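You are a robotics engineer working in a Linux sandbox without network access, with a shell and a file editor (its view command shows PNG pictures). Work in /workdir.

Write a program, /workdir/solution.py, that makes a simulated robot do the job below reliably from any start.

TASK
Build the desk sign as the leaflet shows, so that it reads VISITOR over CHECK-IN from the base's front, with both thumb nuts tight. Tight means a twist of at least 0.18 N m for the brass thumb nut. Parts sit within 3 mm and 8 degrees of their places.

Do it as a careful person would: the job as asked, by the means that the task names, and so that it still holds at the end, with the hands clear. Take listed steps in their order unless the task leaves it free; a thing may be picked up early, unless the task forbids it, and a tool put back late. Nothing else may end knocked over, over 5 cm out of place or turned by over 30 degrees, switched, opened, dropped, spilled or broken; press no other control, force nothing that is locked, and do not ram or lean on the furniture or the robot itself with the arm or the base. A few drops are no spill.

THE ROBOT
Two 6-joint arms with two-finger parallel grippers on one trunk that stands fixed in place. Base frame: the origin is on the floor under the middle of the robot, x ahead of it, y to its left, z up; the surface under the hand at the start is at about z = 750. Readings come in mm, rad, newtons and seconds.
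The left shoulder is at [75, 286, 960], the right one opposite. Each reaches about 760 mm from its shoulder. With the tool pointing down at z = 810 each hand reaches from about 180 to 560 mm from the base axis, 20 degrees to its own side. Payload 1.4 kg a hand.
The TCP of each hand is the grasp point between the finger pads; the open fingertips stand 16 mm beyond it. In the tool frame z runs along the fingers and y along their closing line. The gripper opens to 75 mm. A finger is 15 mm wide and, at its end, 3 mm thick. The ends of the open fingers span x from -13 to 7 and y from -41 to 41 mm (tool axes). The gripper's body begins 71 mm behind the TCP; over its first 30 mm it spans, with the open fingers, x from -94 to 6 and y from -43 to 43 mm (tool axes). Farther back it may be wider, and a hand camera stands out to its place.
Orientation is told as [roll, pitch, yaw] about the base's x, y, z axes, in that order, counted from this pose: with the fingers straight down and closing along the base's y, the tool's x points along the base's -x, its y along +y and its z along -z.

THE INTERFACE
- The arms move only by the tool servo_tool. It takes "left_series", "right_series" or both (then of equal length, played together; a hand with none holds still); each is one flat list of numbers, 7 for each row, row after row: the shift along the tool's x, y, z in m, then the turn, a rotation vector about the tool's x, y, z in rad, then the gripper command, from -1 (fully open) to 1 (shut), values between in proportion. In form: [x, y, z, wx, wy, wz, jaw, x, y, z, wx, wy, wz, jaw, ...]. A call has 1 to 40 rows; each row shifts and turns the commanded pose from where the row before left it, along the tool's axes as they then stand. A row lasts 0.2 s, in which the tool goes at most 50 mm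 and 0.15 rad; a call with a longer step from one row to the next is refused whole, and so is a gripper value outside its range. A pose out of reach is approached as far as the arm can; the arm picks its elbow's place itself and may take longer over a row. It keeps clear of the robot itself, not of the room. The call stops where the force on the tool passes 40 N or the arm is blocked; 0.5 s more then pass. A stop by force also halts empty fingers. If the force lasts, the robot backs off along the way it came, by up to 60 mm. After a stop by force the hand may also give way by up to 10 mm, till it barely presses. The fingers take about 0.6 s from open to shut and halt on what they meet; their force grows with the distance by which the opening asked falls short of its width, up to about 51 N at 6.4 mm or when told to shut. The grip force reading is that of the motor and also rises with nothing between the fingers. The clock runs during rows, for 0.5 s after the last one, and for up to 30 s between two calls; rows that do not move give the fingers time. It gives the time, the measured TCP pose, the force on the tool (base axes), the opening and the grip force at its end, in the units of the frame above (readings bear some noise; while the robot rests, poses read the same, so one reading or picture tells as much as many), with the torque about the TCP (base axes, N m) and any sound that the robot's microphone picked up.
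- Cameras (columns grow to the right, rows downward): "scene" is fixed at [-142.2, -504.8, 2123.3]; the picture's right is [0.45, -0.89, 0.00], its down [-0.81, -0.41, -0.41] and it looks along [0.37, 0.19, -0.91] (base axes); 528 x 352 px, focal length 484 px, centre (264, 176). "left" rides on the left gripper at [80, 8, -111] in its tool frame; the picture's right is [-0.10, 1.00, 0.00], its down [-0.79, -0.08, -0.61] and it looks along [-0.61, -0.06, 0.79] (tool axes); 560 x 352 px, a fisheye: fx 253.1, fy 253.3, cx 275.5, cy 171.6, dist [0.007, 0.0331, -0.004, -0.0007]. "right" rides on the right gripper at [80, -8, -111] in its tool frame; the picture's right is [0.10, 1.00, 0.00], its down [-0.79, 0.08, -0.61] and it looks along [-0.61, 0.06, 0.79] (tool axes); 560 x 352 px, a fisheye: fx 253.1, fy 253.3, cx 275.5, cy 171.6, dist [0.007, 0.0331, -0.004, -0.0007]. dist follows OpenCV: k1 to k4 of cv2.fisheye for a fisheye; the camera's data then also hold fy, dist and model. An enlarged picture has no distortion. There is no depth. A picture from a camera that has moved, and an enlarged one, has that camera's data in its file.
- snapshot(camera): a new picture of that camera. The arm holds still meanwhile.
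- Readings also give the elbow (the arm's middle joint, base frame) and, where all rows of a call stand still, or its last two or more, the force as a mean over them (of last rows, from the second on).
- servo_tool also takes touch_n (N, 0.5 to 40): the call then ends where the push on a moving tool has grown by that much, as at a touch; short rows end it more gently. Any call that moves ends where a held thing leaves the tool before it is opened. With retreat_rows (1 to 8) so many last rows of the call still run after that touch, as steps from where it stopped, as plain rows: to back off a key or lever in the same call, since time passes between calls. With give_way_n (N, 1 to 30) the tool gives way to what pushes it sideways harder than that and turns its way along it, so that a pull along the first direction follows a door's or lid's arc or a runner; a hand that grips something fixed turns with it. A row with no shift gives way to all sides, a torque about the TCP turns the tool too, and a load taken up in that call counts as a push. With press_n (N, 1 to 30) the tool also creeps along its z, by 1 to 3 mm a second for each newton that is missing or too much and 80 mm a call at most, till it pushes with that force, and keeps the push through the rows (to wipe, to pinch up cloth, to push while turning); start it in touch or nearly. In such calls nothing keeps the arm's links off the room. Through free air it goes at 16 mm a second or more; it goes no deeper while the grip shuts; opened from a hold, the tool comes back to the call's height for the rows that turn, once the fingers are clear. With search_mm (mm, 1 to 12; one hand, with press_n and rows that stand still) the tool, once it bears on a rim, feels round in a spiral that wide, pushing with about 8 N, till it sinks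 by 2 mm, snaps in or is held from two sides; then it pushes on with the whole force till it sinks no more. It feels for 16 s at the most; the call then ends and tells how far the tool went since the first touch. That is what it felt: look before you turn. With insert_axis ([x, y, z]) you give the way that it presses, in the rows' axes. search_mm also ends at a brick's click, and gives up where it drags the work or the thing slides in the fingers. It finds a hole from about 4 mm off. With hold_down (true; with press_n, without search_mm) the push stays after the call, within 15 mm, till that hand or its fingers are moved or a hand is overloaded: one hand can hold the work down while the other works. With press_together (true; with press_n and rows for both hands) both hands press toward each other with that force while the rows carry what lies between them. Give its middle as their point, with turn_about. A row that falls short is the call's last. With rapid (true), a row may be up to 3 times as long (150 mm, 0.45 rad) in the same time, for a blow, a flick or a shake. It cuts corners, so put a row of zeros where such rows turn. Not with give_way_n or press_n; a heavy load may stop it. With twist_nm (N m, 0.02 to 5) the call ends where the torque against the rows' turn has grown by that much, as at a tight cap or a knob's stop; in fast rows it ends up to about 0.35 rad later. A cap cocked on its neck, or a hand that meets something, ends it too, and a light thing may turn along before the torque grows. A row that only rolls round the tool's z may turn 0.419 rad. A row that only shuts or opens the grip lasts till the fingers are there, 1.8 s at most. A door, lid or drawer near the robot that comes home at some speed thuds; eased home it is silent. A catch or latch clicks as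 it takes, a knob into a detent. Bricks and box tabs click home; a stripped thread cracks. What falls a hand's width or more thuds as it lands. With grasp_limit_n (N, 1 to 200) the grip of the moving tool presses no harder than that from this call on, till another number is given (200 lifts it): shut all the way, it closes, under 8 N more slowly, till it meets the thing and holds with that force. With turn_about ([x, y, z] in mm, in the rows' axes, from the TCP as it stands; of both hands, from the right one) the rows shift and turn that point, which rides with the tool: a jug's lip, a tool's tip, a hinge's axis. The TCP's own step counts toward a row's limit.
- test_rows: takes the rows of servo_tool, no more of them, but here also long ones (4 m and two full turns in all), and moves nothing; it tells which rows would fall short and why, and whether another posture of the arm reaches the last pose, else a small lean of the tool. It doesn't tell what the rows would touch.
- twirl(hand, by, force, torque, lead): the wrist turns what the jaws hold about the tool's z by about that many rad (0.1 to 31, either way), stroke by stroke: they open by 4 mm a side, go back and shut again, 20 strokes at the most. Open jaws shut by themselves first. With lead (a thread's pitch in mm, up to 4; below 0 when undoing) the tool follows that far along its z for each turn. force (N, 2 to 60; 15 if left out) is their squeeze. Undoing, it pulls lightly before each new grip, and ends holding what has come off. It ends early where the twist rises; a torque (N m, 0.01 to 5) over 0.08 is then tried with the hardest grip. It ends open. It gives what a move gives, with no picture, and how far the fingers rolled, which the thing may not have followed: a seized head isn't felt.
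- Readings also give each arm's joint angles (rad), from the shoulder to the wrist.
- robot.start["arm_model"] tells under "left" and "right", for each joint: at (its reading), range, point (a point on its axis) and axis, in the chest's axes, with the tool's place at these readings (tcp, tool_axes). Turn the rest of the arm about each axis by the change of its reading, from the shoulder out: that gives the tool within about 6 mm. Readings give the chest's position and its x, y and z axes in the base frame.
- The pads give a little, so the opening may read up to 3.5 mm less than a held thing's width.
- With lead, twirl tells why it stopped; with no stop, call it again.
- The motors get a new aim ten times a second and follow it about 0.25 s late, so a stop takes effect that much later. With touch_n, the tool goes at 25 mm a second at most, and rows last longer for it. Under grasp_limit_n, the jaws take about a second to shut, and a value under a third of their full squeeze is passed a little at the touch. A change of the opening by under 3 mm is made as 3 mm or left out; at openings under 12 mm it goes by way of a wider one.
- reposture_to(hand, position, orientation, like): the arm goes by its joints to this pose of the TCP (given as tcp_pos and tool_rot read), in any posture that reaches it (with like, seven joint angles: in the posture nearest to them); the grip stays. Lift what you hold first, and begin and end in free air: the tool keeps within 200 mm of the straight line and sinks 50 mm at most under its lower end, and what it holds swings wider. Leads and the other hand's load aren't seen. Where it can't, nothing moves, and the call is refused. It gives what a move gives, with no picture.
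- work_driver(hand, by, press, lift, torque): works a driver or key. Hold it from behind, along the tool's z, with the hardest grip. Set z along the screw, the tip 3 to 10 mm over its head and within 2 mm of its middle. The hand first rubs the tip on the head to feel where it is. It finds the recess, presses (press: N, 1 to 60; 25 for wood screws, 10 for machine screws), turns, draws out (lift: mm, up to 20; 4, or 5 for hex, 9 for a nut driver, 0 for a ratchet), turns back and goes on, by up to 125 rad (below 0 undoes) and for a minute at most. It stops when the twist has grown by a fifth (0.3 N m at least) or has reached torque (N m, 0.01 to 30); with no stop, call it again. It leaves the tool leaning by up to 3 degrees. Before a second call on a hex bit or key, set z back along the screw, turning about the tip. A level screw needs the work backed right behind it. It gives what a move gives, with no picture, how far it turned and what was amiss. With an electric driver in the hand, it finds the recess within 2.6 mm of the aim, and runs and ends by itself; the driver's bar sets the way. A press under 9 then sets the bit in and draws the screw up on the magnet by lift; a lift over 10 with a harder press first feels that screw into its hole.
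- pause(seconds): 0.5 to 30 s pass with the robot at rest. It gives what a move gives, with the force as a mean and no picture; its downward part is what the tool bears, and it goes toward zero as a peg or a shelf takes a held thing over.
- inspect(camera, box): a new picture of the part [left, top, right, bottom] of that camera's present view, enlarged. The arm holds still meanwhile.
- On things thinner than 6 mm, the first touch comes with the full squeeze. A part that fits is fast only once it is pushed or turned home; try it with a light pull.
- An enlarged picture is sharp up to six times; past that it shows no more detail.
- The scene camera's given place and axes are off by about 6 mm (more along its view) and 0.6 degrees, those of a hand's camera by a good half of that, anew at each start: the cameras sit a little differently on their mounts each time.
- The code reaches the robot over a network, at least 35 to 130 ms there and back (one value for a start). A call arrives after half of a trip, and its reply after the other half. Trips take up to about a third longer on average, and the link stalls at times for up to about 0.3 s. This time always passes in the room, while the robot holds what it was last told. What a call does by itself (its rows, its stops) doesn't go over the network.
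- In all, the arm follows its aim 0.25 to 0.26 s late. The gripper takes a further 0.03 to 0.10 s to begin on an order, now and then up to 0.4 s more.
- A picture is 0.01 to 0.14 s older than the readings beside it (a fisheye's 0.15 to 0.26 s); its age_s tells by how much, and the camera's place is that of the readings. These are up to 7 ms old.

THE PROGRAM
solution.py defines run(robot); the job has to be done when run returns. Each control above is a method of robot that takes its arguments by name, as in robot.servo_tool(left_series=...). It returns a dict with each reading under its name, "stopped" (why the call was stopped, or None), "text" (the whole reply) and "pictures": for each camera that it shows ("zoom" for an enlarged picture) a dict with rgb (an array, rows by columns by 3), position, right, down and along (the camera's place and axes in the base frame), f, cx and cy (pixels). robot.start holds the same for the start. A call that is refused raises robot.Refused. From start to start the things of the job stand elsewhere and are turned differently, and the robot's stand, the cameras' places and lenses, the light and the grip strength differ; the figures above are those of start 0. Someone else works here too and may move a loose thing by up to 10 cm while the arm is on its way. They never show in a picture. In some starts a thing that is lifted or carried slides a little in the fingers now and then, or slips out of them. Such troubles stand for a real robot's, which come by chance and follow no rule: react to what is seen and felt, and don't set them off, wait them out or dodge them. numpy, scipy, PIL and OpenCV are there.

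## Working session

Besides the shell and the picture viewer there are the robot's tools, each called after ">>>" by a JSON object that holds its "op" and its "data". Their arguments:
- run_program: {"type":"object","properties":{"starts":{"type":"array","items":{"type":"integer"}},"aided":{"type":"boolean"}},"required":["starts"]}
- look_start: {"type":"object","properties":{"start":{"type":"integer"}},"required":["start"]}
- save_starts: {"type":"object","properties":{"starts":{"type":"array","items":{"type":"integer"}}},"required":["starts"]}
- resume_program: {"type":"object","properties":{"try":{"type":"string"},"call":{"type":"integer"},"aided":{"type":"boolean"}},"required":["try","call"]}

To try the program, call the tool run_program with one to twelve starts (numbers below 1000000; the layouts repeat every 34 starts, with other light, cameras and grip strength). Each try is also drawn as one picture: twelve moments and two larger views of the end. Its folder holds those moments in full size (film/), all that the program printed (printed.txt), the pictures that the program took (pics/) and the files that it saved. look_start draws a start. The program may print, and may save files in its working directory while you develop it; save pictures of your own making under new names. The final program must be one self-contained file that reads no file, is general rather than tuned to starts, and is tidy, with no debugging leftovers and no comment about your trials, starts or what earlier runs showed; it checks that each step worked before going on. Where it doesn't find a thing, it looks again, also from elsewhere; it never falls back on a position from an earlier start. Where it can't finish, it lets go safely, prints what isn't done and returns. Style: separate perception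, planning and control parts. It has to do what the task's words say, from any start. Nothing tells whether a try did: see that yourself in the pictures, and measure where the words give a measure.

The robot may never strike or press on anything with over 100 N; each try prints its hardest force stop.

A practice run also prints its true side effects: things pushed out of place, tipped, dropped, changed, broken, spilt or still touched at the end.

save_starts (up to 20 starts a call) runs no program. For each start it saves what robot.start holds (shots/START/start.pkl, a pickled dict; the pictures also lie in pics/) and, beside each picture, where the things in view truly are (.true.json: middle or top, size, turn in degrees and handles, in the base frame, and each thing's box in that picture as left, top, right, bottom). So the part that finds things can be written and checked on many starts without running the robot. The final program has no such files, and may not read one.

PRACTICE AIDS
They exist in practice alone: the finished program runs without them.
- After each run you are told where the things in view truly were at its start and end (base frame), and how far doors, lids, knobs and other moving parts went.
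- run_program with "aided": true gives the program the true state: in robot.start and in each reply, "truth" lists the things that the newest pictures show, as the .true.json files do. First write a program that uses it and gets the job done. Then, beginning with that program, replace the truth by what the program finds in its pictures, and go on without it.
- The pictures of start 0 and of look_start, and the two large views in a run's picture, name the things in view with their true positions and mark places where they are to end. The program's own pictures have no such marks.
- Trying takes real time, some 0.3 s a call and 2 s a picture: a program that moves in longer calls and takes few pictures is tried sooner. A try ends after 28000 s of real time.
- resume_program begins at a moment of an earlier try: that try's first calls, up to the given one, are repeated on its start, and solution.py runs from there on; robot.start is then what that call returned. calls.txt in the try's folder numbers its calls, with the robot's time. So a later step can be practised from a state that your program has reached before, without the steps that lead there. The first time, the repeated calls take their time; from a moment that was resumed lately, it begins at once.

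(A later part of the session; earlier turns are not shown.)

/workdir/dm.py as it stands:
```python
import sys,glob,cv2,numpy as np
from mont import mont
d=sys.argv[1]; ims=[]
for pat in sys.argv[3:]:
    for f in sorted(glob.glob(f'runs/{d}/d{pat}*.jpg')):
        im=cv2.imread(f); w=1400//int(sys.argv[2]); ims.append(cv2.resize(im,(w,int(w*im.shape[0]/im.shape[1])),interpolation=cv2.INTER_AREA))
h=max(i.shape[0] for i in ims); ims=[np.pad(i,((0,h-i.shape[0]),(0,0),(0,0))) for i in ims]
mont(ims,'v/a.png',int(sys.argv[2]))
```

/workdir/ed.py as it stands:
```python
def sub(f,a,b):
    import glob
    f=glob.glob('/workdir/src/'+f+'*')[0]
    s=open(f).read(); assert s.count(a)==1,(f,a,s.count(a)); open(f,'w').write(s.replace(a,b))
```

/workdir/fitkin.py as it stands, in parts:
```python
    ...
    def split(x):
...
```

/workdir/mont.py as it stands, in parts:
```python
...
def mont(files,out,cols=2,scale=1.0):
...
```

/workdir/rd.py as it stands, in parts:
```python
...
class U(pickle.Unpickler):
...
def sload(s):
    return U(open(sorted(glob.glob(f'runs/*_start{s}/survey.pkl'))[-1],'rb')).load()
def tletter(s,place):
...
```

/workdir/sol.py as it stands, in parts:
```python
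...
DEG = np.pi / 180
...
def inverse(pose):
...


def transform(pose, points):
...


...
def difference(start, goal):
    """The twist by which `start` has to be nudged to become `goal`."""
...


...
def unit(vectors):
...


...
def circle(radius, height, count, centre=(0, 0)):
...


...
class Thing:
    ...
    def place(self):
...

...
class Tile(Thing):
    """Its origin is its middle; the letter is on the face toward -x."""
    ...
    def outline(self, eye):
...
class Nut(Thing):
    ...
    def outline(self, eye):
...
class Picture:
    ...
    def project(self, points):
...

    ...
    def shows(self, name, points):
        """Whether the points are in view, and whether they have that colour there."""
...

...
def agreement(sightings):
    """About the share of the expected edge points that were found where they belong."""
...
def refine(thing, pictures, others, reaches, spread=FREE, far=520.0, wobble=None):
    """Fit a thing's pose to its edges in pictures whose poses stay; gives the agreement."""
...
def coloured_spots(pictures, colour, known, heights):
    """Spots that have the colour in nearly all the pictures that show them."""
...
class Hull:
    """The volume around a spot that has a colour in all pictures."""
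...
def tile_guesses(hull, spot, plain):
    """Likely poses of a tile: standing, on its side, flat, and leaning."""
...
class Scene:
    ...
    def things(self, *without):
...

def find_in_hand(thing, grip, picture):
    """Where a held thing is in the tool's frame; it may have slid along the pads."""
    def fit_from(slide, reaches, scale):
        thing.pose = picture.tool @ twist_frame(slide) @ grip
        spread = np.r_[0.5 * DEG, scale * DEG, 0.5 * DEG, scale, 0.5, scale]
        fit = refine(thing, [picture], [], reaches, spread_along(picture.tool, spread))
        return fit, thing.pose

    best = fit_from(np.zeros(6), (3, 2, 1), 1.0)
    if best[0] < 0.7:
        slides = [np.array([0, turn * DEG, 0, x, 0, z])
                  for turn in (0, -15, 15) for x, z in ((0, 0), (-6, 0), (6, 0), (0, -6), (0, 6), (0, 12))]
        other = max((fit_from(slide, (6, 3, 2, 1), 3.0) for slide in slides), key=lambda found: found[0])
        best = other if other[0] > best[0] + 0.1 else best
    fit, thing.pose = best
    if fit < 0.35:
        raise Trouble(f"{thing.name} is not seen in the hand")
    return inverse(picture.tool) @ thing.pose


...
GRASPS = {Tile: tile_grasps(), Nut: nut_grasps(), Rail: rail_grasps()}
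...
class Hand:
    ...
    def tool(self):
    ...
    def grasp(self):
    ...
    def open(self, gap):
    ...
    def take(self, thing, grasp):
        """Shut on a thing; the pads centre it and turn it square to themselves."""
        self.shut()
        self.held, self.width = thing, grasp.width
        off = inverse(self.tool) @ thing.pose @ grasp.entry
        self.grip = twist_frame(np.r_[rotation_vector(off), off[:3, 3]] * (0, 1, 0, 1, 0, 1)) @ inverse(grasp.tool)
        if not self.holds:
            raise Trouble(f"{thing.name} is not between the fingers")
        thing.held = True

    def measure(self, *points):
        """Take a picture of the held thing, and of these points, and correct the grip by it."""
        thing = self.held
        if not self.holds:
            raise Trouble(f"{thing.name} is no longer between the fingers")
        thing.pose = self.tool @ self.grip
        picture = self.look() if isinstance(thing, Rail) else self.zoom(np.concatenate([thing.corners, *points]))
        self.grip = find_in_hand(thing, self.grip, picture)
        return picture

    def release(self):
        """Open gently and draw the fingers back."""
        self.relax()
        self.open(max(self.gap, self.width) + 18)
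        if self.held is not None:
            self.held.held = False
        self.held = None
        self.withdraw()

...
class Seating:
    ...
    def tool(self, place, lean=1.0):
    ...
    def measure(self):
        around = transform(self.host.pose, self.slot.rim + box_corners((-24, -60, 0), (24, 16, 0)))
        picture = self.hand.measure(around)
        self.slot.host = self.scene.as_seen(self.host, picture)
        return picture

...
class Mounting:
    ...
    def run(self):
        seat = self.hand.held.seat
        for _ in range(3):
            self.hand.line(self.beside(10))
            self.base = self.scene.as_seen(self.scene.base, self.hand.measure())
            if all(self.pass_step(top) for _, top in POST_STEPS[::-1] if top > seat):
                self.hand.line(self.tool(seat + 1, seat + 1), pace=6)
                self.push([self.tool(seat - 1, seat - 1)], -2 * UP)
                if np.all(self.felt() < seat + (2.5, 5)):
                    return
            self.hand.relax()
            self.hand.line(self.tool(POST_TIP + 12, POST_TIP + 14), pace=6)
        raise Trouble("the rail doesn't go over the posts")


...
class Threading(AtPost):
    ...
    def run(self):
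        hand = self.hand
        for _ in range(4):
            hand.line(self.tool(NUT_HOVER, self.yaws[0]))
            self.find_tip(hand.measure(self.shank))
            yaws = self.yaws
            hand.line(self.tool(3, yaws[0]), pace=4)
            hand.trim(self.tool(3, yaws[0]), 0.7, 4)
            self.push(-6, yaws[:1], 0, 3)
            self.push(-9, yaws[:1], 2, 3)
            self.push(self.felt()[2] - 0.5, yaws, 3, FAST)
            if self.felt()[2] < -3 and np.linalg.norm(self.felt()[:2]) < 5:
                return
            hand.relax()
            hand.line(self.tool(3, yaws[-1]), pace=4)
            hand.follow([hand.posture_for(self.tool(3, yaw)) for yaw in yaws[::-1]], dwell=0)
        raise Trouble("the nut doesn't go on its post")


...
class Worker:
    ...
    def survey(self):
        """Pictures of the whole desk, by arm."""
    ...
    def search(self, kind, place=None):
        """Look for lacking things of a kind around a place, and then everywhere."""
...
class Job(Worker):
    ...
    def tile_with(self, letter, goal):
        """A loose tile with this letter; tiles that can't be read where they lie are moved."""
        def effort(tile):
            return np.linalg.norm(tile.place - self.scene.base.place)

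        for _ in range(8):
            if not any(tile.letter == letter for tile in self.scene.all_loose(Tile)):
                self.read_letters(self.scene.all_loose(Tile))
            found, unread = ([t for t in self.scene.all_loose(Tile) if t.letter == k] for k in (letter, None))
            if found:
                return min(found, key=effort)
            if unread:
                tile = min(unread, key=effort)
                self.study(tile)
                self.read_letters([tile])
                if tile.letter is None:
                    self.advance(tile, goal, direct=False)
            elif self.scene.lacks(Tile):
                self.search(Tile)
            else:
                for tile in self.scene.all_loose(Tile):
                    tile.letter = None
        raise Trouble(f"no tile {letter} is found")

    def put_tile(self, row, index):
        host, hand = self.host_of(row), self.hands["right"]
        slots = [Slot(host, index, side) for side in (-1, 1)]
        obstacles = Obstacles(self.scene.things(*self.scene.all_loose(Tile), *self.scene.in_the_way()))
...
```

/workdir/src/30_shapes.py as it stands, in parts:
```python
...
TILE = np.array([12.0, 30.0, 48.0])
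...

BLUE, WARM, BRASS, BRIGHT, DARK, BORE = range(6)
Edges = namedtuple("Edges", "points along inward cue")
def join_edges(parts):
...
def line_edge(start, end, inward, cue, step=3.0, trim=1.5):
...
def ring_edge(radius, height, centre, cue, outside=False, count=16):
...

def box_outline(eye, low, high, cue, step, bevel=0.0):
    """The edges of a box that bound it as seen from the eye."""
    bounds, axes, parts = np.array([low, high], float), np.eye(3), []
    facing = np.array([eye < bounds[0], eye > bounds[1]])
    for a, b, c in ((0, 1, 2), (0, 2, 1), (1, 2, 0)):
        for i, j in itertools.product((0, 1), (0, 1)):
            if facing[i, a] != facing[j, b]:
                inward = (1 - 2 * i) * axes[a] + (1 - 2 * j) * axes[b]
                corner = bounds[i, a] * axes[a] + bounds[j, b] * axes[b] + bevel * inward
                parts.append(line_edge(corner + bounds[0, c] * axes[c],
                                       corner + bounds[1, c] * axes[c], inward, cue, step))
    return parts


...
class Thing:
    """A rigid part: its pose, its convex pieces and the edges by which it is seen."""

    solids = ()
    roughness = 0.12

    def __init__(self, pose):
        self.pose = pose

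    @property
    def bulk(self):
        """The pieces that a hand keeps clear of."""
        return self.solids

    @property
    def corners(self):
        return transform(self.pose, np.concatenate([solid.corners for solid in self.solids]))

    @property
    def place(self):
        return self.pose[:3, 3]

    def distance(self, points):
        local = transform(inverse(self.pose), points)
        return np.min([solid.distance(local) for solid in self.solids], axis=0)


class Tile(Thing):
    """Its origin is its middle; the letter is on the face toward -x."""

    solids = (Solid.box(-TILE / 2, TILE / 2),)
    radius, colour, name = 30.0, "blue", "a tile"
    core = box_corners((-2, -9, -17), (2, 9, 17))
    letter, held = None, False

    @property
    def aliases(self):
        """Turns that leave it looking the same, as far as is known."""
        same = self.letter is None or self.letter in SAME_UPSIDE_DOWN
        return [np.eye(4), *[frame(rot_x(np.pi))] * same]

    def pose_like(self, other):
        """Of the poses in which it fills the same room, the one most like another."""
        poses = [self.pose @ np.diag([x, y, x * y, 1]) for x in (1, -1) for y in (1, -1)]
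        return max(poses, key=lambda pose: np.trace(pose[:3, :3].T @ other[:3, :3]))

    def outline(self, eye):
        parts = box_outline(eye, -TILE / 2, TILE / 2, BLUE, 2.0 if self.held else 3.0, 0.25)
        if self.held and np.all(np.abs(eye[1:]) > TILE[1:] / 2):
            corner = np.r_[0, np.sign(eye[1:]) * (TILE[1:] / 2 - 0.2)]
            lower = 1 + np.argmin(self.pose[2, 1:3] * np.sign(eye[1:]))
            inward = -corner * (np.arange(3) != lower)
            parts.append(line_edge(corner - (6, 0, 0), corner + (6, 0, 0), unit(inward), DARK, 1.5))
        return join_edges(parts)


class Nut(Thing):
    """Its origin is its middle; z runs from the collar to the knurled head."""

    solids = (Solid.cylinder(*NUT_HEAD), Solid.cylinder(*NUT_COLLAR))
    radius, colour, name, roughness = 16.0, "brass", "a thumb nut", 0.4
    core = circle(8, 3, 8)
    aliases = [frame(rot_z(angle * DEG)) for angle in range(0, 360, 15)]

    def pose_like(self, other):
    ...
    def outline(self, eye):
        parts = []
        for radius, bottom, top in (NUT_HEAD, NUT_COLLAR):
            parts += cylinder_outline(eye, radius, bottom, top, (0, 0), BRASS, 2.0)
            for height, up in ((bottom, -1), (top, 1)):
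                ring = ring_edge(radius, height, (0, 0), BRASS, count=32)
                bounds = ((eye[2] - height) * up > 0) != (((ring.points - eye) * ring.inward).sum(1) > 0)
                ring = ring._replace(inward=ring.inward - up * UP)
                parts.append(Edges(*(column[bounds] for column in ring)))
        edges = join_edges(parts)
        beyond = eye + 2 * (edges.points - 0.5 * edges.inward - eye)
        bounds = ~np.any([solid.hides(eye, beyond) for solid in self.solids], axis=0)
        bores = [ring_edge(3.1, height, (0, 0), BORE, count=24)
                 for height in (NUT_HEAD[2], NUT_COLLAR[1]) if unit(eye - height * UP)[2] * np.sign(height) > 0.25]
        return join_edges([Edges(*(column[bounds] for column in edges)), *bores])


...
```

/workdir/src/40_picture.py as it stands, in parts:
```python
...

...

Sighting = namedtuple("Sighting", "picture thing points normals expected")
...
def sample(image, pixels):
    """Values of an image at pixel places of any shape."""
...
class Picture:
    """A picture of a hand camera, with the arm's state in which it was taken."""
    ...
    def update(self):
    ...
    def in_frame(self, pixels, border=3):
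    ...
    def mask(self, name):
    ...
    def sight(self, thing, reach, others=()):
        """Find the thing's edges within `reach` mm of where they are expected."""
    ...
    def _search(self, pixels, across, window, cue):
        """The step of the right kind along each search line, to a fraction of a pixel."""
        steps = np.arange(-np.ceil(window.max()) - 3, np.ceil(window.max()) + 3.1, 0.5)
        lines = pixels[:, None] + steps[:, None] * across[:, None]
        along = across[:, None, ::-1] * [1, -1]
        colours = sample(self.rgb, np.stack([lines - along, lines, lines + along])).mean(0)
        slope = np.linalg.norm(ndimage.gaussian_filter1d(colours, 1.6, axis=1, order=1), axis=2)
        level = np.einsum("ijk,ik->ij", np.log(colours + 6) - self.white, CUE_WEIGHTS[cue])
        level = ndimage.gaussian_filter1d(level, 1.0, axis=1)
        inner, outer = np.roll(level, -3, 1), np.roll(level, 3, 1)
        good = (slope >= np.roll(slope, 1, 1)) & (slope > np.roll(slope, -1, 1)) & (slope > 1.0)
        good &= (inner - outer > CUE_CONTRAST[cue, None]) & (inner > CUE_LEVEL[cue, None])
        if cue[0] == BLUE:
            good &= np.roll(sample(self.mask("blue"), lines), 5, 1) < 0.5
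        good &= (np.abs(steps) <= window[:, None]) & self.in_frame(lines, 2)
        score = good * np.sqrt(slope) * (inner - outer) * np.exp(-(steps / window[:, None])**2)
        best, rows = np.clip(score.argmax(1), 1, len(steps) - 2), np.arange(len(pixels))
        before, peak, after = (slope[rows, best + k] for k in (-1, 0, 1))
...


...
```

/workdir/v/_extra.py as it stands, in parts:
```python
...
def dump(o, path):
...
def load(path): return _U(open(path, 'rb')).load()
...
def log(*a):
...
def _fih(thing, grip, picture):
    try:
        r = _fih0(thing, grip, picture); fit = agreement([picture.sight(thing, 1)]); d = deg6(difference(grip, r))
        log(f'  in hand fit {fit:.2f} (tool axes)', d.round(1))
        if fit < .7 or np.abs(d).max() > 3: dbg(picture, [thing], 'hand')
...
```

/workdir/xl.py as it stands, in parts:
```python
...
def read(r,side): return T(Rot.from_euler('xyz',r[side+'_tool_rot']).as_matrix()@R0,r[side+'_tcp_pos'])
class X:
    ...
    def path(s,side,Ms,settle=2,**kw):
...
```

View /workdir/v/a.png

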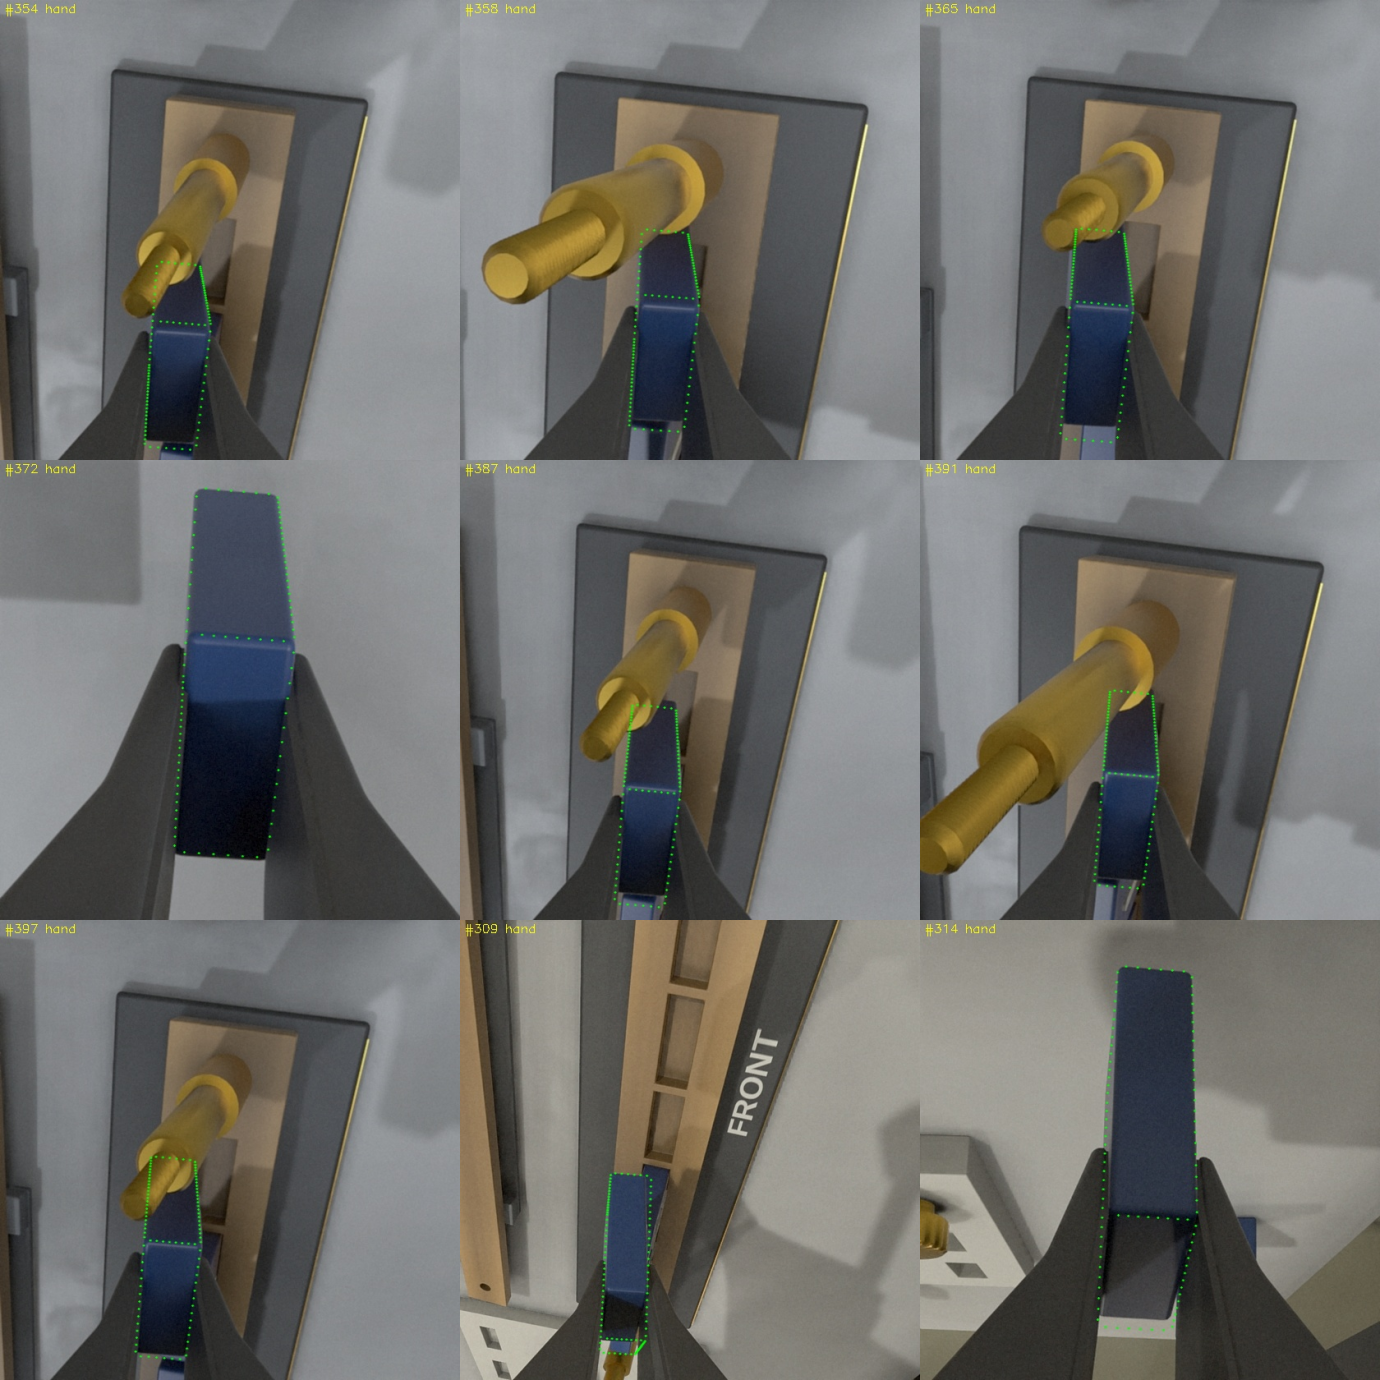

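```bash
cd /workdir && cat >> rd.py <<'E'
E
python - <<'E'
s=open('/workdir/rd.py').read()
s=s.replace("f'runs/*_start{s}/survey.pkl'","f'runs/*_start{s}/survey*.pkl'")
open('/workdir/rd.py','w').write(s)
E
cat > q9.py <<'E'
from rd import *
s=int(sys.argv[1]); D=sload(s); sc=D['scene']; at=np.array(list(map(float,sys.argv[2:5])))
t=min(sc.loose,key=lambda m:np.linalg.norm(m.place-at)); pics=D['survey']; others=sc.things(t)
print([x.round() for x in coloured_spots(pics,'blue',[],(19,8,32)) if np.linalg.norm(x-at)<70])
spot=min(coloured_spots(pics,'blue',[],(19,8,32)),key=lambda x:np.linalg.norm(x-at))
for score,pose,spread in tile_guesses(Hull(pics,'blue',spot),spot,False):
    q=Tile(pose); f=refine(q,pics,others,(4,2.5,2),spread); print(round(score,2),pose[:3,3].round(),pose[2,:3],'->',round(f,2),q.place.round(),q.pose[2,:3])
ims=[]
for p in pics:
    if np.linalg.norm(p.eye-t.place)<520 and p.shows('open',t.place)[0]:
        c=p.project(t.place); k=6; M=np.array([[k,0,140-c[0]*k],[0,k,140-c[1]*k]],float)
        im=cv2.warpAffine((255*(p.rgb[...,::-1]/255.)**.75).astype('u1'),M,(280,280),flags=cv2.INTER_CUBIC)
        e=t.outline(transform(inverse(t.pose),p.eye))
        for uv in p.project(transform(t.pose,e.points)): cv2.circle(im,tuple(int(v) for v in (uv-c)*k+140),1,(0,255,0),-1)
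        ims.append(im)
mont(ims,'v/a.png',5)
E
NB=1 python q9.py 33 396 87 779; awk '$1>720 && $1<945' runs/024_start33/log.txt | grep -v "seat\|as_seen" | cut -c1-170
```

```text
[array([403.,  34., 769.]), array([402.,  86., 769.])]
0.52 [397.  87. 785.] [0. 0. 1.] -> 0.78 [396.  87. 779.] [ 0. -0.  1.]
0.4 [396.  98. 787.] [0. 1. 0.] -> 0.36 [395.  96. 788.] [-0.  1.  0.]
0.2 [403.  86. 778.] [-1.  0.  0.] -> 0.13 [401.  84. 779.] [-1.  0. -0.]
0.59 [397.  87. 789.] [0.3  0.09 0.95] -> 0.77 [396.  87. 779.] [0.02 0.   1.  ]
0.47 [396.  85. 790.] [ 0.17  0.46 -0.87] -> 0.29 [396.  81. 785.] [ 0.13  0.44 -0.89]
0.47 [401.  84. 785.] [-0.46  0.1   0.88] -> 0.42 [402.  82. 783.] [-0.37  0.24  0.9 ]
  725.2 #342   confirm TileK@[ 553 -617  774] fit 0.94 [-0.   0.  -1.   1.8  1.2 -0.3]
  736.5 #348   held gap 12.2
  742.8 #350   in hand fit 0.98 (tool axes) [-0.6  0.7 -0.3 -3.2  0.9  0.9]
  752.9 #356  set down TileK@[ 244 -608  774] [ 244. -608.  774.] z[0. 0. 1.] yaw120
  752.9 #356  pick right TileK@[ 244 -608  774] [ 244. -608.  774.] z[0. 0. 1.] yaw120 w12 z[ 0.    0.17 -0.98] tip[ 0. -1.  7.] c0.5
  759.4 #358   confirm TileK@[ 244 -609  774] fit 0.93 [ 0.   0.   0.  -0.1 -1.3  0. ]
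  766.8 #362   held gap 11.7
  776.7 #365   in hand fit 0.65 (tool axes) [ 1.  -1.  -1.8 -0.9 -0.1 -0.1]
  784.8 #370   in hand fit 0.73 (tool axes) [ 0.2 -0.1 -1.2 -0.1  0.2  0.5]
  784.8 #370   touched [ 2.9  4.4 -2. ] side -1
  797.1 #377   rise TileK@[ 363 -267  789] 4.0 fit 0.69
  797.1 #377 TROUBLE the tile doesn't sit in its slot None < put_tile work run <module> _run_code _run_module_as_main
  797.1 #377 STEP recover
  803.2 #381  search Tile [ 363.45 -266.9   789.  ]
  822.9 #391  now ['Rail@[ 457 -247  764]', 'Rail@[ 519 -250  764]', 'TileV@[219  27 774]', 'Tile@[557 141 774]', 'TileI@[ 244 -438  774]', 'TileI@[399  35 779]', 'TileI@
  822.9 #391 STEP put_tile CHECK-IN 4
  830.7 #393   read Tile@[ 363 -267  789] ('K', False)
  838.4 #396   read Tile@[395 202 758] ('', False)
  844.1 #398   read Tile@[395 202 758] ('', False)
  860.8 #404   study Nut@[328 -21 771] [328.1 -21.3 770.8] z[ 0. -0.  1.] yaw4 -> [328.1 -21.2 770.6] z[ 0. -0.  1.] yaw4 fit 0.40
  860.8 #404  pick right Nut@[328 -21 771] [328.1 -21.2 770.6] z[0. 0. 1.] yaw-11 w25 z[ 0.  0. -1.] tip[ 0.  0. -4.] c0.0
  873.9 #407   confirm Nut@[330 -22 771] fit 0.77 [-0.  -0.  -5.7  2.4 -1.3  0.2]
  885.0 #413   held gap 24.1
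  888.5 #415   in hand fit 0.48 (tool axes) [ 0.1 24.2 -0.  -1.9  1.1  3.6]
  893.6 #417   in hand fit 0.55 (tool axes) [-0.2  0.7  0.1 -4.9 -0.5  7.2]
  905.3 #423  set down Nut@[232 -44 758] [232. -44. 758.] z[0. 0. 1.] yaw90
  905.3 #423  pick right TileK@[ 363 -267  789] [ 362.6 -266.6  788.9] z[-0.  0.  1.] yaw-2 w12 z[ 0.    0.17 -0.98] tip[ 0. -1.  7.] c0.5
  908.3 #425   confirm TileK@[ 363 -266  789] fit 0.85 [-0.  -0.  -0.8  0.4  0.5  0.1]
  918.8 #431   held gap 11.9
  922.1 #433   in hand fit 0.50 (tool axes) [ 1.5 -0.6  0.5 -0.6 -0.6 -0.6]
  928.2 #437   in hand fit 0.64 (tool axes) [-0.2 -0.2 -2.3 -0.2  0.6  0.7]
  928.2 #437   touched [ 1.   5.1 -2.1] side -1
  942.7 #445   rise TileK@[ 363 -267  789] 4.4 fit 0.77
  942.7 #445 TROUBLE the tile doesn't sit in its slot None < put_tile work run <module> _run_code _run_module_as_main
  942.7 #445 STEP recover
```

View /workdir/v/a.png

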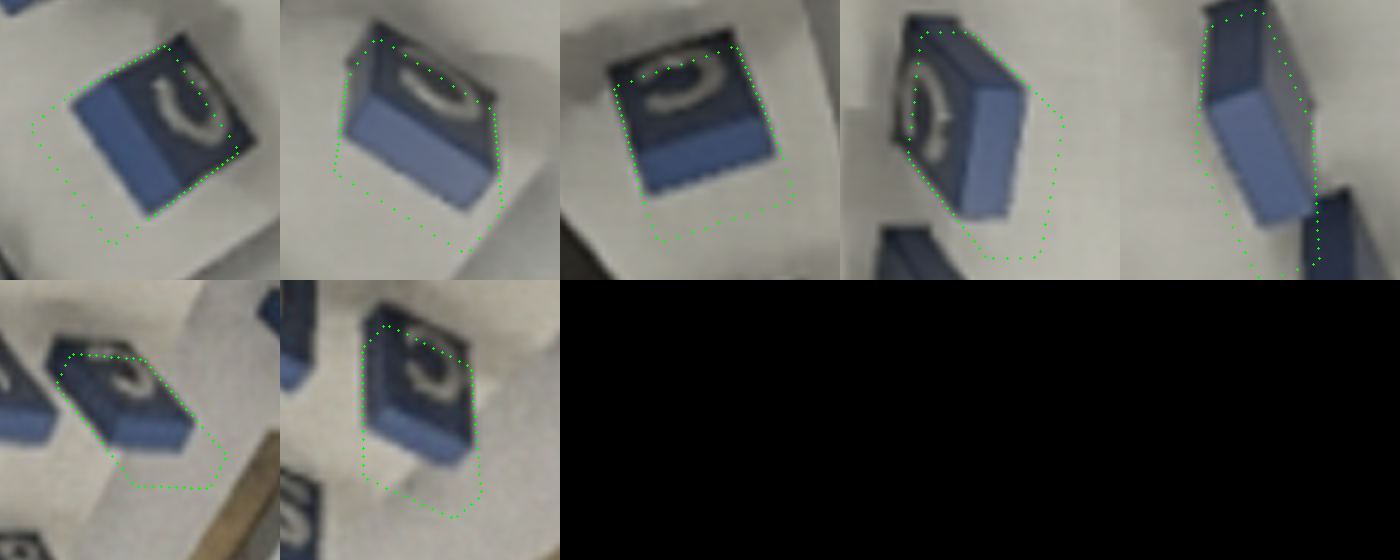

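```bash
cd /workdir && python dm.py 024_start33 3 0407 0415 0417; ls runs/024_start33/pics | tail -5; cat runs/024_start33/pics/415*.json 2>/dev/null | head -c 900
```

```text
529_zoom.png
533_left.json
533_left.png
541_zoom.json
541_zoom.png
```

View /workdir/v/a.png

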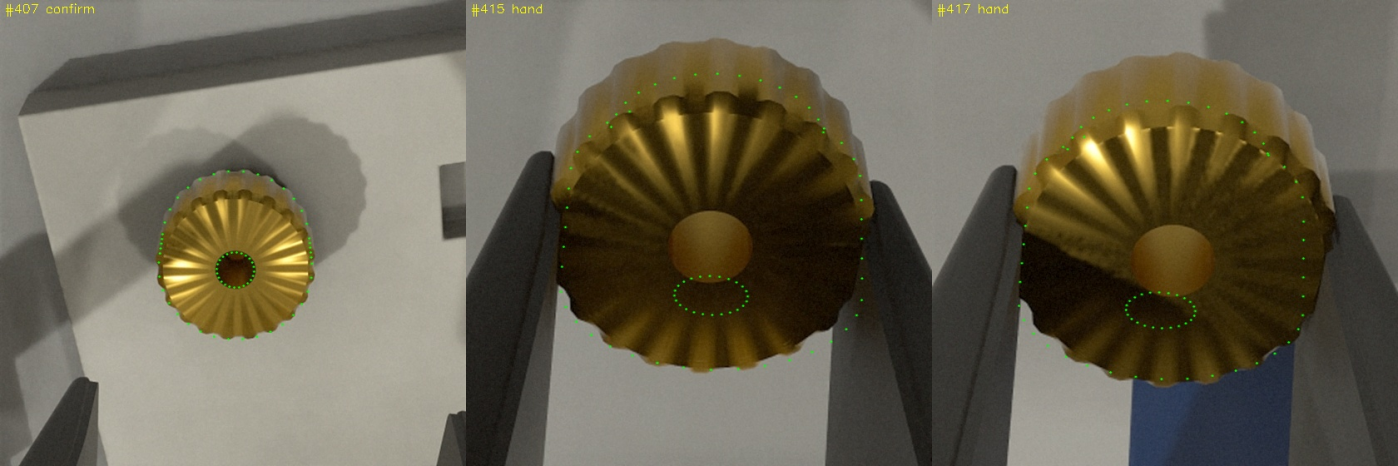

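```bash
cd /workdir && df -h /workdir /tmp | tail -2; du -sh runs; ls runs/024_start33/pics | head -12; cat runs/024_start33/pics/541_zoom.json; cat > ih0.py <<'E'
from rd import *
import re,json,zlib,io
def job_of(d):
    f=sorted(glob.glob(d+'/job*.pkl'))[0]
    return U(io.BytesIO(zlib.decompress(open(f,'rb').read()))).load()
out=[]
for d in sorted(glob.glob('runs/024_*')):
    job=job_of(d); calls=[l.split() for l in open(d+'/calls.txt') if l[0].isdigit()]
    pics=sorted(glob.glob(d+'/pics/*.json')); pics=[p for p in pics if 'true' not in p and not os.path.basename(p).startswith('000')]
    cs=[int(c[0]) for c in calls if c[3] in('inspect','snapshot')]
    print(d,len(cs),len(pics),cs[:5],pics[:5])
E
NB=1 python ih0.py
```

```text
/dev/vda        252G  4.7G   77G   6% /
/dev/vda        252G  4.7G   77G   6% /
2.2G	runs
000_left.json
000_left.png
000_right.json
000_right.png
000_scene.json
000_scene.png
004_left.json
004_left.png
006_left.json
006_left.png
009_left.json
009_left.png
{"position": [434.6, 111.8, 902.5], "right": [0.5616, 0.8266, -0.0345], "down": [0.5001, -0.306, 0.8101], "along": [0.6591, -0.4722, -0.5853], "f": 1217.7, "cx": 287.9, "cy": 452.9, "age_s": 0.254}runs/024_start29 109 109 [3, 5, 7, 9, 11] ['runs/024_start29/pics/004_left.json', 'runs/024_start29/pics/006_left.json', 'runs/024_start29/pics/009_left.json', 'runs/024_start29/pics/011_left.json', 'runs/024_start29/pics/014_left.json']
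runs/024_start30 112 112 [3, 5, 7, 9, 11] ['runs/024_start30/pics/004_left.json', 'runs/024_start30/pics/006_left.json', 'runs/024_start30/pics/009_left.json', 'runs/024_start30/pics/011_left.json', 'runs/024_start30/pics/014_left.json']
runs/024_start33 144 144 [3, 5, 7, 9, 11] ['runs/024_start33/pics/004_left.json', 'runs/024_start33/pics/006_left.json', 'runs/024_start33/pics/009_left.json', 'runs/024_start33/pics/011_left.json', 'runs/024_start33/pics/014_left.json']
```

```bash
cd /workdir && python - <<'E'
from ed import sub
sub('30','BLUE, WARM, BRASS, BRIGHT, DARK, BORE = range(6)','''# What tells the inner side of an edge from the outer one; at a STEP any change will do.
BLUE, WARM, BRASS, BRIGHT, DARK, DIM, STEP = range(7)''')
sub('30','''def box_outline(eye, low, high, cue, step, bevel=0.0):
    """The edges of a box that bound it as seen from the eye."""
''','''def box_outline(eye, low, high, cue, step, bevel=0.0, pinched=None):
    """The edges of a box that bound it as seen from the eye. If it is pinched along an axis, all
    edges in view that run from finger to finger count, and the more."""
''')
sub('30','''            if facing[i, a] != facing[j, b]:
                inward = (1 - 2 * i) * axes[a] + (1 - 2 * j) * axes[b]
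                corner = bounds[i, a] * axes[a] + bounds[j, b] * axes[b] + bevel * inward
                parts.append(line_edge(corner + bounds[0, c] * axes[c],
                                       corner + bounds[1, c] * axes[c], inward, cue, step))
''','''            faces = int(facing[i, a]) + facing[j, b]
            if faces == 1 or (faces == 2 and c == pinched):
                inward = (1 - 2 * i) * axes[a] + (1 - 2 * j) * axes[b]
                corner = bounds[i, a] * axes[a] + bounds[j, b] * axes[b] + bevel * inward
                style = (DIM if faces == 1 else STEP, np.ptp(bounds[:, c]) / 20) if c == pinched else (cue, step)
                parts.append(line_edge(*corner + bounds[:, c, None] * axes[c], inward, *style))
''')
sub('30','''    solids = ()
    roughness = 0.12
''','''    solids, pinched = (), None
    roughness = 0.12
''')
sub('30','''    letter, held = None, False
''','''    letter = None

    @property
    def roughness(self):
        return 0.12 if self.pinched is None else 0.3
''')
s=open('src/30_shapes.py').read()
a=s.index("        parts = box_outline(eye, -TILE / 2, TILE / 2, BLUE, 2.0 if self.held"); b=s.index("class Nut(")
s=s[:a]+"        return join_edges(box_outline(eye, -TILE / 2, TILE / 2, BLUE, 3.0, 0.25, self.pinched))\n\n\n"+s[b:]
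open('src/30_shapes.py','w').write(s)
sub('30','ring_edge(3.1, height, (0, 0), BORE, count=24)','ring_edge(3.1, height, (0, 0), STEP, count=24)')
sub('40','''CUE_WEIGHTS = np.array([[-1, 0, 1], [1, 0, -1], [0, 1, -1], [1 / 3] * 3, [-1 / 3] * 3, [0, -1, 0]])
CUE_LEVEL = np.array([0.1, 0.25, 0.45, -9, -9, -9])
CUE_CONTRAST = np.array([0.15, 0.18, 0.25, 0.12, 0.3, 0.2])
CUE_BIAS = np.array([0.17, 0.15, 0.17, -0.25, 0.0, 0.0])  # pixels by which edges show too far inward
''','''# For each cue: the weights of the log colours, the least level inside, the least step across the
# edge, and the pixels by which the edge shows too far inward.
CUE_WEIGHTS = np.array([[-1, 0, 1], [1, 0, -1], [0, 1, -1], [1 / 3] * 3, [-1 / 3] * 3, [-1, 0, 0], [0, 0, 0]])
CUE_LEVEL = np.array([0.1, 0.25, 0.2, -9, -9, -9, -9])
CUE_CONTRAST = np.array([0.15, 0.18, 0.12, 0.12, 0.3, 0.2, 0.2])
CUE_BIAS = np.array([0.17, 0.15, 0.17, -0.25, 0, 0, 0])
''')
s=open('src/40_picture.py').read()
a=s.index('        level = np.einsum("ijk,ik->ij"'); b=s.index("        best, rows = np.clip(score")
s=s[:a]+'''        logs = ndimage.gaussian_filter1d(np.log(colours + 6) - self.white, 1.0, axis=1)
        inner, outer, cue = np.roll(logs, -3, 1), np.roll(logs, 3, 1), cue[:, None]
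        contrast = np.where(cue == STEP, np.linalg.norm(inner - outer, axis=2),
                            ((inner - outer) * CUE_WEIGHTS[cue]).sum(2))
        good = (slope >= np.roll(slope, 1, 1)) & (slope > np.roll(slope, -1, 1)) & (slope > 1.0)
        good &= (contrast > CUE_CONTRAST[cue]) & ((inner * CUE_WEIGHTS[cue]).sum(2) > CUE_LEVEL[cue])
        if BLUE in cue:
            good &= (cue != BLUE) | (np.roll(sample(self.mask("blue"), lines), 5, 1) < 0.5)
        good &= (np.abs(steps) <= window[:, None]) & self.in_frame(lines, 2)
        score = good * np.sqrt(slope) * contrast * np.exp(-(steps / window[:, None])**2)
'''+s[b:]
open('src/40_picture.py','w').write(s)
sub('80','        thing.held = True\n','        thing.pinched = np.abs(grasp.tool[:3, 1]).argmax()\n')
sub('80','            self.held.held = False\n','            self.held.pinched = None\n')
sub('80','find_in_hand(thing, self.grip, picture)','find_in_hand(thing, self.grip, picture, others)')
sub('80','''    def measure(self, *points):
        """Take a picture of the held thing, and of these points, and correct the grip by it."""''','''    def measure(self, others, *points):
        """Take a picture of the held thing, and of these points, and correct the grip by it;
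        other things may hide a part of it."""''')
sub('85','self.hand.measure(around)','self.hand.measure([self.scene.base], around)')
sub('85','self.hand.measure())','self.hand.measure([]))')
sub('85','hand.measure(self.shank)','hand.measure([], self.shank)')
sub('90','hand.measure()','hand.measure([])')
sub('60','def find_in_hand(thing, grip, picture):','def find_in_hand(thing, grip, picture, others):')
sub('60','refine(thing, [picture], [], reaches, spread_along','refine(thing, [picture], others, reaches, spread_along')
E
cat > ih0.py <<'E'
from rd import *
import re,json,zlib,io
def job_of(d):
    f=sorted(glob.glob(d+'/job*.pkl'))[0]
    return U(io.BytesIO(zlib.decompress(open(f,'rb').read()))).load()
out=[]
for d in sorted(glob.glob('runs/024_*')):
    job=job_of(d); calls=[l.split() for l in open(d+'/calls.txt') if l[0].isdigit()]
    pics=[p for p in sorted(glob.glob(d+'/pics/*.json')) if not os.path.basename(p).startswith('000')]
    files=dict(zip([int(c[0]) for c in calls if c[3] in('inspect','snapshot')],pics)); L=open(d+'/log.txt').read().split('\n')
    for i,l in enumerate(L):
        m=re.search(r'pick (\w+) (Tile|Nut).* w(\d+) z\[(.*?)\] tip\[(.*?)\]',l)
        if m:
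            side,kind,w=m[1],getattr(sol,m[2]),float(m[3]); z=unit(np.array(m[4].split(),float)); tip=np.array(m[5].split(),float)
            g=min((g for g in GRASPS[kind] if abs(g.width-w)<1),key=lambda g:20*np.linalg.norm(g.tool[:3,2]-z)+np.linalg.norm(transform(g.tool,(0,0,16))-tip)+.1*g.tool[1,0]); first=True
        if 'in hand' in l:
            n=int(re.search(r'#(\d+)',l)[1]); data=json.load(open(files[n])); data['rgb']=cv2.imread(files[n][:-4]+'png')[...,::-1].copy()
            h=job.hands[side]; p=Picture(data,h.arm,np.zeros(6),w,h.white); p.preload=np.zeros(6); p.update(); t=kind(np.eye(4)); t.pinched=np.abs(g.tool[:3,1]).argmax()
            out.append((d[-2:]+'#'+str(n),first,t,inverse(g.tool),p,[job.scene.base]*('as_seen' in L[i+1]))); first=False
pickle.dump(out,open('/tmp/ih.pkl','wb')); print(len(out))
E
cat > ih1.py <<'E'
from rd import *
data=pickle.load(open(sys.argv[1],'rb')); ims=[]
for tag,first,t,g0,p,others in data:
    if first: g=g0
    try: r=find_in_hand(t,g,p,others)
    except Trouble: r=g
    fit=agreement([p.sight(t,1,others)]); d=difference(g,r); d[:3]/=DEG; d0=difference(g0,r); d0[:3]/=DEG; g=r
    print(tag,'*' if first else ' ',f'{fit:.2f}',d.round(1),'  total',d0[[1,3,5]].round(1))
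    if fit<.55 or np.abs(d).max()>3 or isinstance(t,Nut):
        c=p.project(t.place); k=130/np.abs(p.project(t.corners)-c).max(); M=np.array([[k,0,140-c[0]*k],[0,k,140-c[1]*k]],float)
        im=cv2.warpAffine((255*(p.rgb[...,::-1]/255.)**.7).astype('u1'),M,(280,280),flags=cv2.INTER_CUBIC)
        e=t.outline(transform(inverse(t.pose),p.eye))
        for uv in p.project(transform(t.pose,e.points)): cv2.circle(im,tuple(int(v) for v in (uv-c)*k+140),1,(0,0,255),-1)
        s=p.sight(t,1,others)
        for uv in p.project(transform(t.pose,s.points)): cv2.circle(im,tuple(int(v) for v in (uv-c)*k+140),1,(0,255,0),-1)
        cv2.putText(im,f'{tag} {fit:.2f}',(3,14),0,.5,(0,255,255)); ims.append(im)
mont(ims[:20],'v/a.png',5)
E
python ih0.py && NB=1 python ih1.py /tmp/ih.pkl
```

```text
81
29#80 * 0.86 [ 0.3  0.5 -0.1 -1.4 -0.3  1.3]   total [ 0.5 -1.4  1.3]
29#93 * 0.88 [-0.1 -0.9 -0.9  0.3 -0.1  0.6]   total [-0.9  0.3  0.6]
29#98   0.87 [-0.2  0.6 -0.9  2.2 -0.2 -2.6]   total [-0.3  2.4 -2. ]
29#103   0.90 [ 0.1  0.8 -0.3 -0.8  0.1  0.6]   total [ 0.4  1.6 -1.4]
29#107   0.86 [-0.  -1.2 -0.3  0.3 -0.   0. ]   total [-0.7  1.9 -1.4]
29#125 * 0.94 [ 0.1  1.1 -0.  -3.1  1.  -0.1]   total [ 1.1 -3.1 -0.1]
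29#138 * 0.66 [ 0.5  0.  -0.4 -0.3 -0.2  0.6]   total [ 0.  -0.3  0.6]
29#143   0.75 [ 0.2  0.3 -1.1  1.3 -0.1 -1.2]   total [ 0.4  1.  -0.6]
29#161 * 0.64 [  0.4   2.1   1.1  16.7   1.3 -18.1]   total [  2.1  16.7 -18.1]
29#175 * 0.65 [ 0.  -1.1 -0.2 -2.2 -0.1  1.5]   total [-1.1 -2.2  1.5]
29#179   0.72 [-0.1  2.7 -0.5  1.2 -0.2 -1.3]   total [ 1.5 -1.   0.2]
29#195 * 0.83 [-0.  21.1  0.2 -1.6  0.4  1. ]   total [21.1 -1.6  1. ]
29#212 * 0.75 [ 0.8  0.7 -0.4  0.1 -0.2  2. ]   total [0.7 0.1 2. ]
29#216   0.97 [-0.   0.2 -0.7  0.3  0.1 -0.1]   total [0.9 0.4 1.9]
29#231 * 0.97 [ 0.   1.3 -0.1 -1.6  1.2  2.2]   total [ 1.3 -1.6  2.2]
29#244 * 0.87 [ 1.1  0.6 -0.1 -0.2 -0.3  2.1]   total [ 0.6 -0.2  2.1]
29#248   0.96 [ 0.2  0.1  0.  -0.2  0.1  0.5]   total [ 0.7 -0.4  2.6]
29#282 * 0.85 [ 1.2  0.7 -0.5 -2.5 -0.4  2. ]   total [ 0.7 -2.5  2. ]
29#286   0.93 [ 0.4  0.2 -0.1 -0.4  0.2  0.8]   total [ 0.9 -2.9  2.8]
29#322 * 0.84 [ 1.1  1.  -0.1 -2.9  0.1  8.3]   total [ 1.  -2.9  8.3]
29#326   0.88 [ 0.3 -0.  -0.  -0.2  0.1  0.4]   total [ 1.  -3.1  8.6]
29#354 * 0.83 [ 0.8  0.6 -0.4 -2.6 -0.4  4. ]   total [ 0.6 -2.6  4. ]
29#358   0.98 [ 0.3  0.2 -0.1 -0.4  0.1  0.8]   total [ 0.8 -3.   4.9]
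29#389 * 0.87 [ 1.4  1.8 -0.3 -1.8 -0.3 -2.1]   total [ 1.8 -1.8 -2.1]
29#393   0.79 [ 0.3  0.1  0.  -0.   0.1  0.2]   total [ 1.8 -1.8 -2. ]
30#74 * 0.79 [ 0.2 -0.1  0.1 -2.1 -0.2 -0.1]   total [-0.1 -2.1 -0.1]
30#79   0.84 [ 0.   0.2 -0.1  1.8 -0.3 -2. ]   total [ 0.  -0.3 -2.1]
30#95 * 0.96 [ 0.2  1.2  0.1 -1.5  0.8  1.2]   total [ 1.2 -1.5  1.2]
30#110 * 0.77 [ 0.6  1.3 -0.5 -0.1 -0.4 -0.4]   total [ 1.3 -0.1 -0.4]
30#114   0.78 [ 0.1 -0.4 -0.2  0.1  0.   0. ]   total [ 1.  -0.  -0.3]
30#132 * 0.67 [ 0.1 22.5  0.8  6.2  0.9  4.4]   total [22.5  6.2  4.4]
30#147 * 0.76 [ 0.6  1.1 -0.2 -0.9 -0.4  0.5]   total [ 1.1 -0.9  0.5]
30#151   0.76 [-0.2  0.2 -0.2  1.  -0.1 -0.9]   total [ 1.3  0.1 -0.5]
30#182 * 0.77 [ 0.5  0.7 -0.4 -2.5 -0.2  5.2]   total [ 0.7 -2.5  5.2]
30#186   0.69 [-0.   0.7 -0.   1.8 -0.4 -1.5]   total [ 1.5 -0.8  3.7]
30#202 * 0.82 [ 0.8  0.2 -0.5 -1.  -0.4  0.3]   total [ 0.2 -1.   0.3]
30#207   0.77 [ 0.2  0.  -0.4  0.  -0.1  0.1]   total [ 0.2 -1.   0.4]
30#224 * 0.91 [ 0.7  0.5 -0.2  0.9 -0.3 -0.9]   total [ 0.5  0.9 -0.9]
30#228   0.84 [ 0.1 -0.1 -0.4  0.1 -0.  -0.3]   total [ 0.4  1.1 -1.2]
30#259 * 0.91 [ 0.8  1.2 -0.4 -4.5 -0.3  1.7]   total [ 1.2 -4.5  1.7]
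30#263   0.94 [ 0.5 -0.2 -0.8  1.4 -0.  -1.3]   total [ 1.  -3.1  0.4]
30#281 * 0.99 [-1.2 21.1  0.3 -0.8  0.3  0.4]   total [21.1 -0.8  0.4]
30#298 * 0.92 [ 0.5  0.5 -0.  -1.2  0.4  0.7]   total [ 0.5 -1.2  0.7]
30#302   0.97 [ 0.2  0.1  0.2 -0.   0.   0.1]   total [ 0.6 -1.2  0.8]
30#318 * 0.89 [ 0.6  0.  -0.4 -2.3 -0.2  0.8]   total [ 0.  -2.3  0.8]
30#322   0.79 [ 0.5  0.2 -0.2 -0.4  0.2  0.6]   total [ 0.2 -2.7  1.5]
30#339 * 0.99 [ 0.5  0.3  0.2 -3.1 -0.4 -2. ]   total [ 0.3 -3.1 -2. ]
30#354 * 0.82 [ 0.3  1.8 -0.4 -1.7  0.1  0.1]   total [ 1.8 -1.7  0.1]
30#358   0.91 [ 0.1 -0.1 -0.1 -0.1  0.   0.1]   total [ 1.7 -1.8  0.2]
30#365   0.86 [ 0.3 -0.5 -0.1 -0.4 -0.1  0. ]   total [ 1.1 -2.1  0.2]
30#372   0.92 [-0.2 -3.8  0.2 -2.6  0.3  0.4]   total [-2.7 -4.7  0.6]
30#387 * 0.86 [-0.6 -0.4  0.1  1.4  0.1 -4.2]   total [-0.4  1.4 -4.2]
30#391   0.71 [ 0.1 -0.9 -0.1 -0.5 -0.1  0.2]   total [-1.3  0.8 -4.1]
30#402   0.96 [ 0.1  2.4 -0.3 -1.3  0.2  4.2]   total [ 1.  -0.5  0.1]
30#416 * 0.86 [ 0.2  0.7 -0.2 -1.3  0.2 -0. ]   total [ 0.7 -1.3 -0. ]
30#420   0.89 [ 0.3  0.2  0.1 -0.1 -0.   0.3]   total [ 0.9 -1.3  0.2]
33#85 * 0.84 [-0.1  1.3  0.2 -1.   0.7  2.5]   total [ 1.3 -1.   2.5]
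33#101 * 0.89 [ 0.1 -0.7 -0.3 -2.6 -0.1  0.4]   total [-0.7 -2.6  0.4]
33#106   0.89 [-0.1  0.1 -0.7  2.2 -0.1 -2.3]   total [-0.6 -0.4 -1.9]
33#112   0.94 [ 0.3  0.6 -0.1 -1.9  0.2  2. ]   total [-0.  -2.3  0.1]
33#116   0.87 [-0.  -0.4 -0.5  1.3 -0.  -1.3]   total [-0.4 -1.1 -1.2]
33#134 * 0.96 [ 0.2  2.  -0.1 -1.1  1.2  1.5]   total [ 2.  -1.1  1.5]
33#150 * 0.80 [ 0.4 -0.  -0.3 -0.6 -0.1 -1. ]   total [-0.  -0.6 -1. ]
33#154   0.81 [-0.1  1.5 -0.8  1.6 -0.1 -2. ]   total [ 1.5  1.  -2.9]
33#202 * 0.82 [ 0.3  0.1 -0.1  3.3 -0.1 -0. ]   total [ 0.1  3.3 -0. ]
33#206   0.86 [-0.1 -0.3 -0.3  0.   0.   0. ]   total [-0.2  3.3 -0. ]
33#225 * 0.77 [  0.4 -13.6  -0.1   7.8   0.7  -9.5]   total [-13.6   7.8  -9.5]
33#239 * 0.74 [ 0.5  1.  -0.3 -0.5 -0.1 -0.2]   total [ 1.  -0.5 -0.2]
33#243   0.92 [-0.1  0.3 -0.7  1.3 -0.  -1.4]   total [ 1.3  0.8 -1.7]
33#309 * 0.85 [ 0.8  2.  -0.7  1.6  0.1  1.8]   total [2.  1.6 1.8]
33#314   0.98 [ 0.1 -0.3 -0.8  0.1 -0.1 -0.2]   total [1.7 1.7 1.6]
33#329 * 0.88 [ 0.2  1.  -0.5 -2.4 -0.1  0.1]   total [ 1.  -2.4  0.1]
33#333   0.91 [ 0.4  0.1 -0.5  0.3  0.1 -0.3]   total [ 1.1 -2.1 -0.1]
33#350 * 0.70 [-1.5 22.6 -0.3  0.4  0.6 -0.1]   total [22.6  0.4 -0.1]
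33#365 * 0.91 [ 1.1  1.1 -0.8 -2.4 -0.1  2.2]   total [ 1.1 -2.4  2.2]
33#370   0.99 [ 0.6  0.1 -0.2 -0.2 -0.   0.3]   total [ 1.2 -2.6  2.6]
33#415 * 0.77 [ 0.3 23.6 -0.1 -2.3  1.1  9.4]   total [23.6 -2.3  9.4]
33#417   0.76 [-0.   0.5  0.  -0.4 -0.3  0.4]   total [24.1 -2.7  9.7]
33#433 * 0.90 [ 1.5  1.3  0.1 -1.5 -0.4  0.6]   total [ 1.3 -1.5  0.6]
33#437   0.99 [ 0.6  0.2 -0.1 -0.1  0.1  0.3]   total [ 1.5 -1.7  1. ]
33#488 * 0.65 [ 0.2 22.9  0.4  2.4  1.3  3. ]   total [22.9  2.4  3. ]
```

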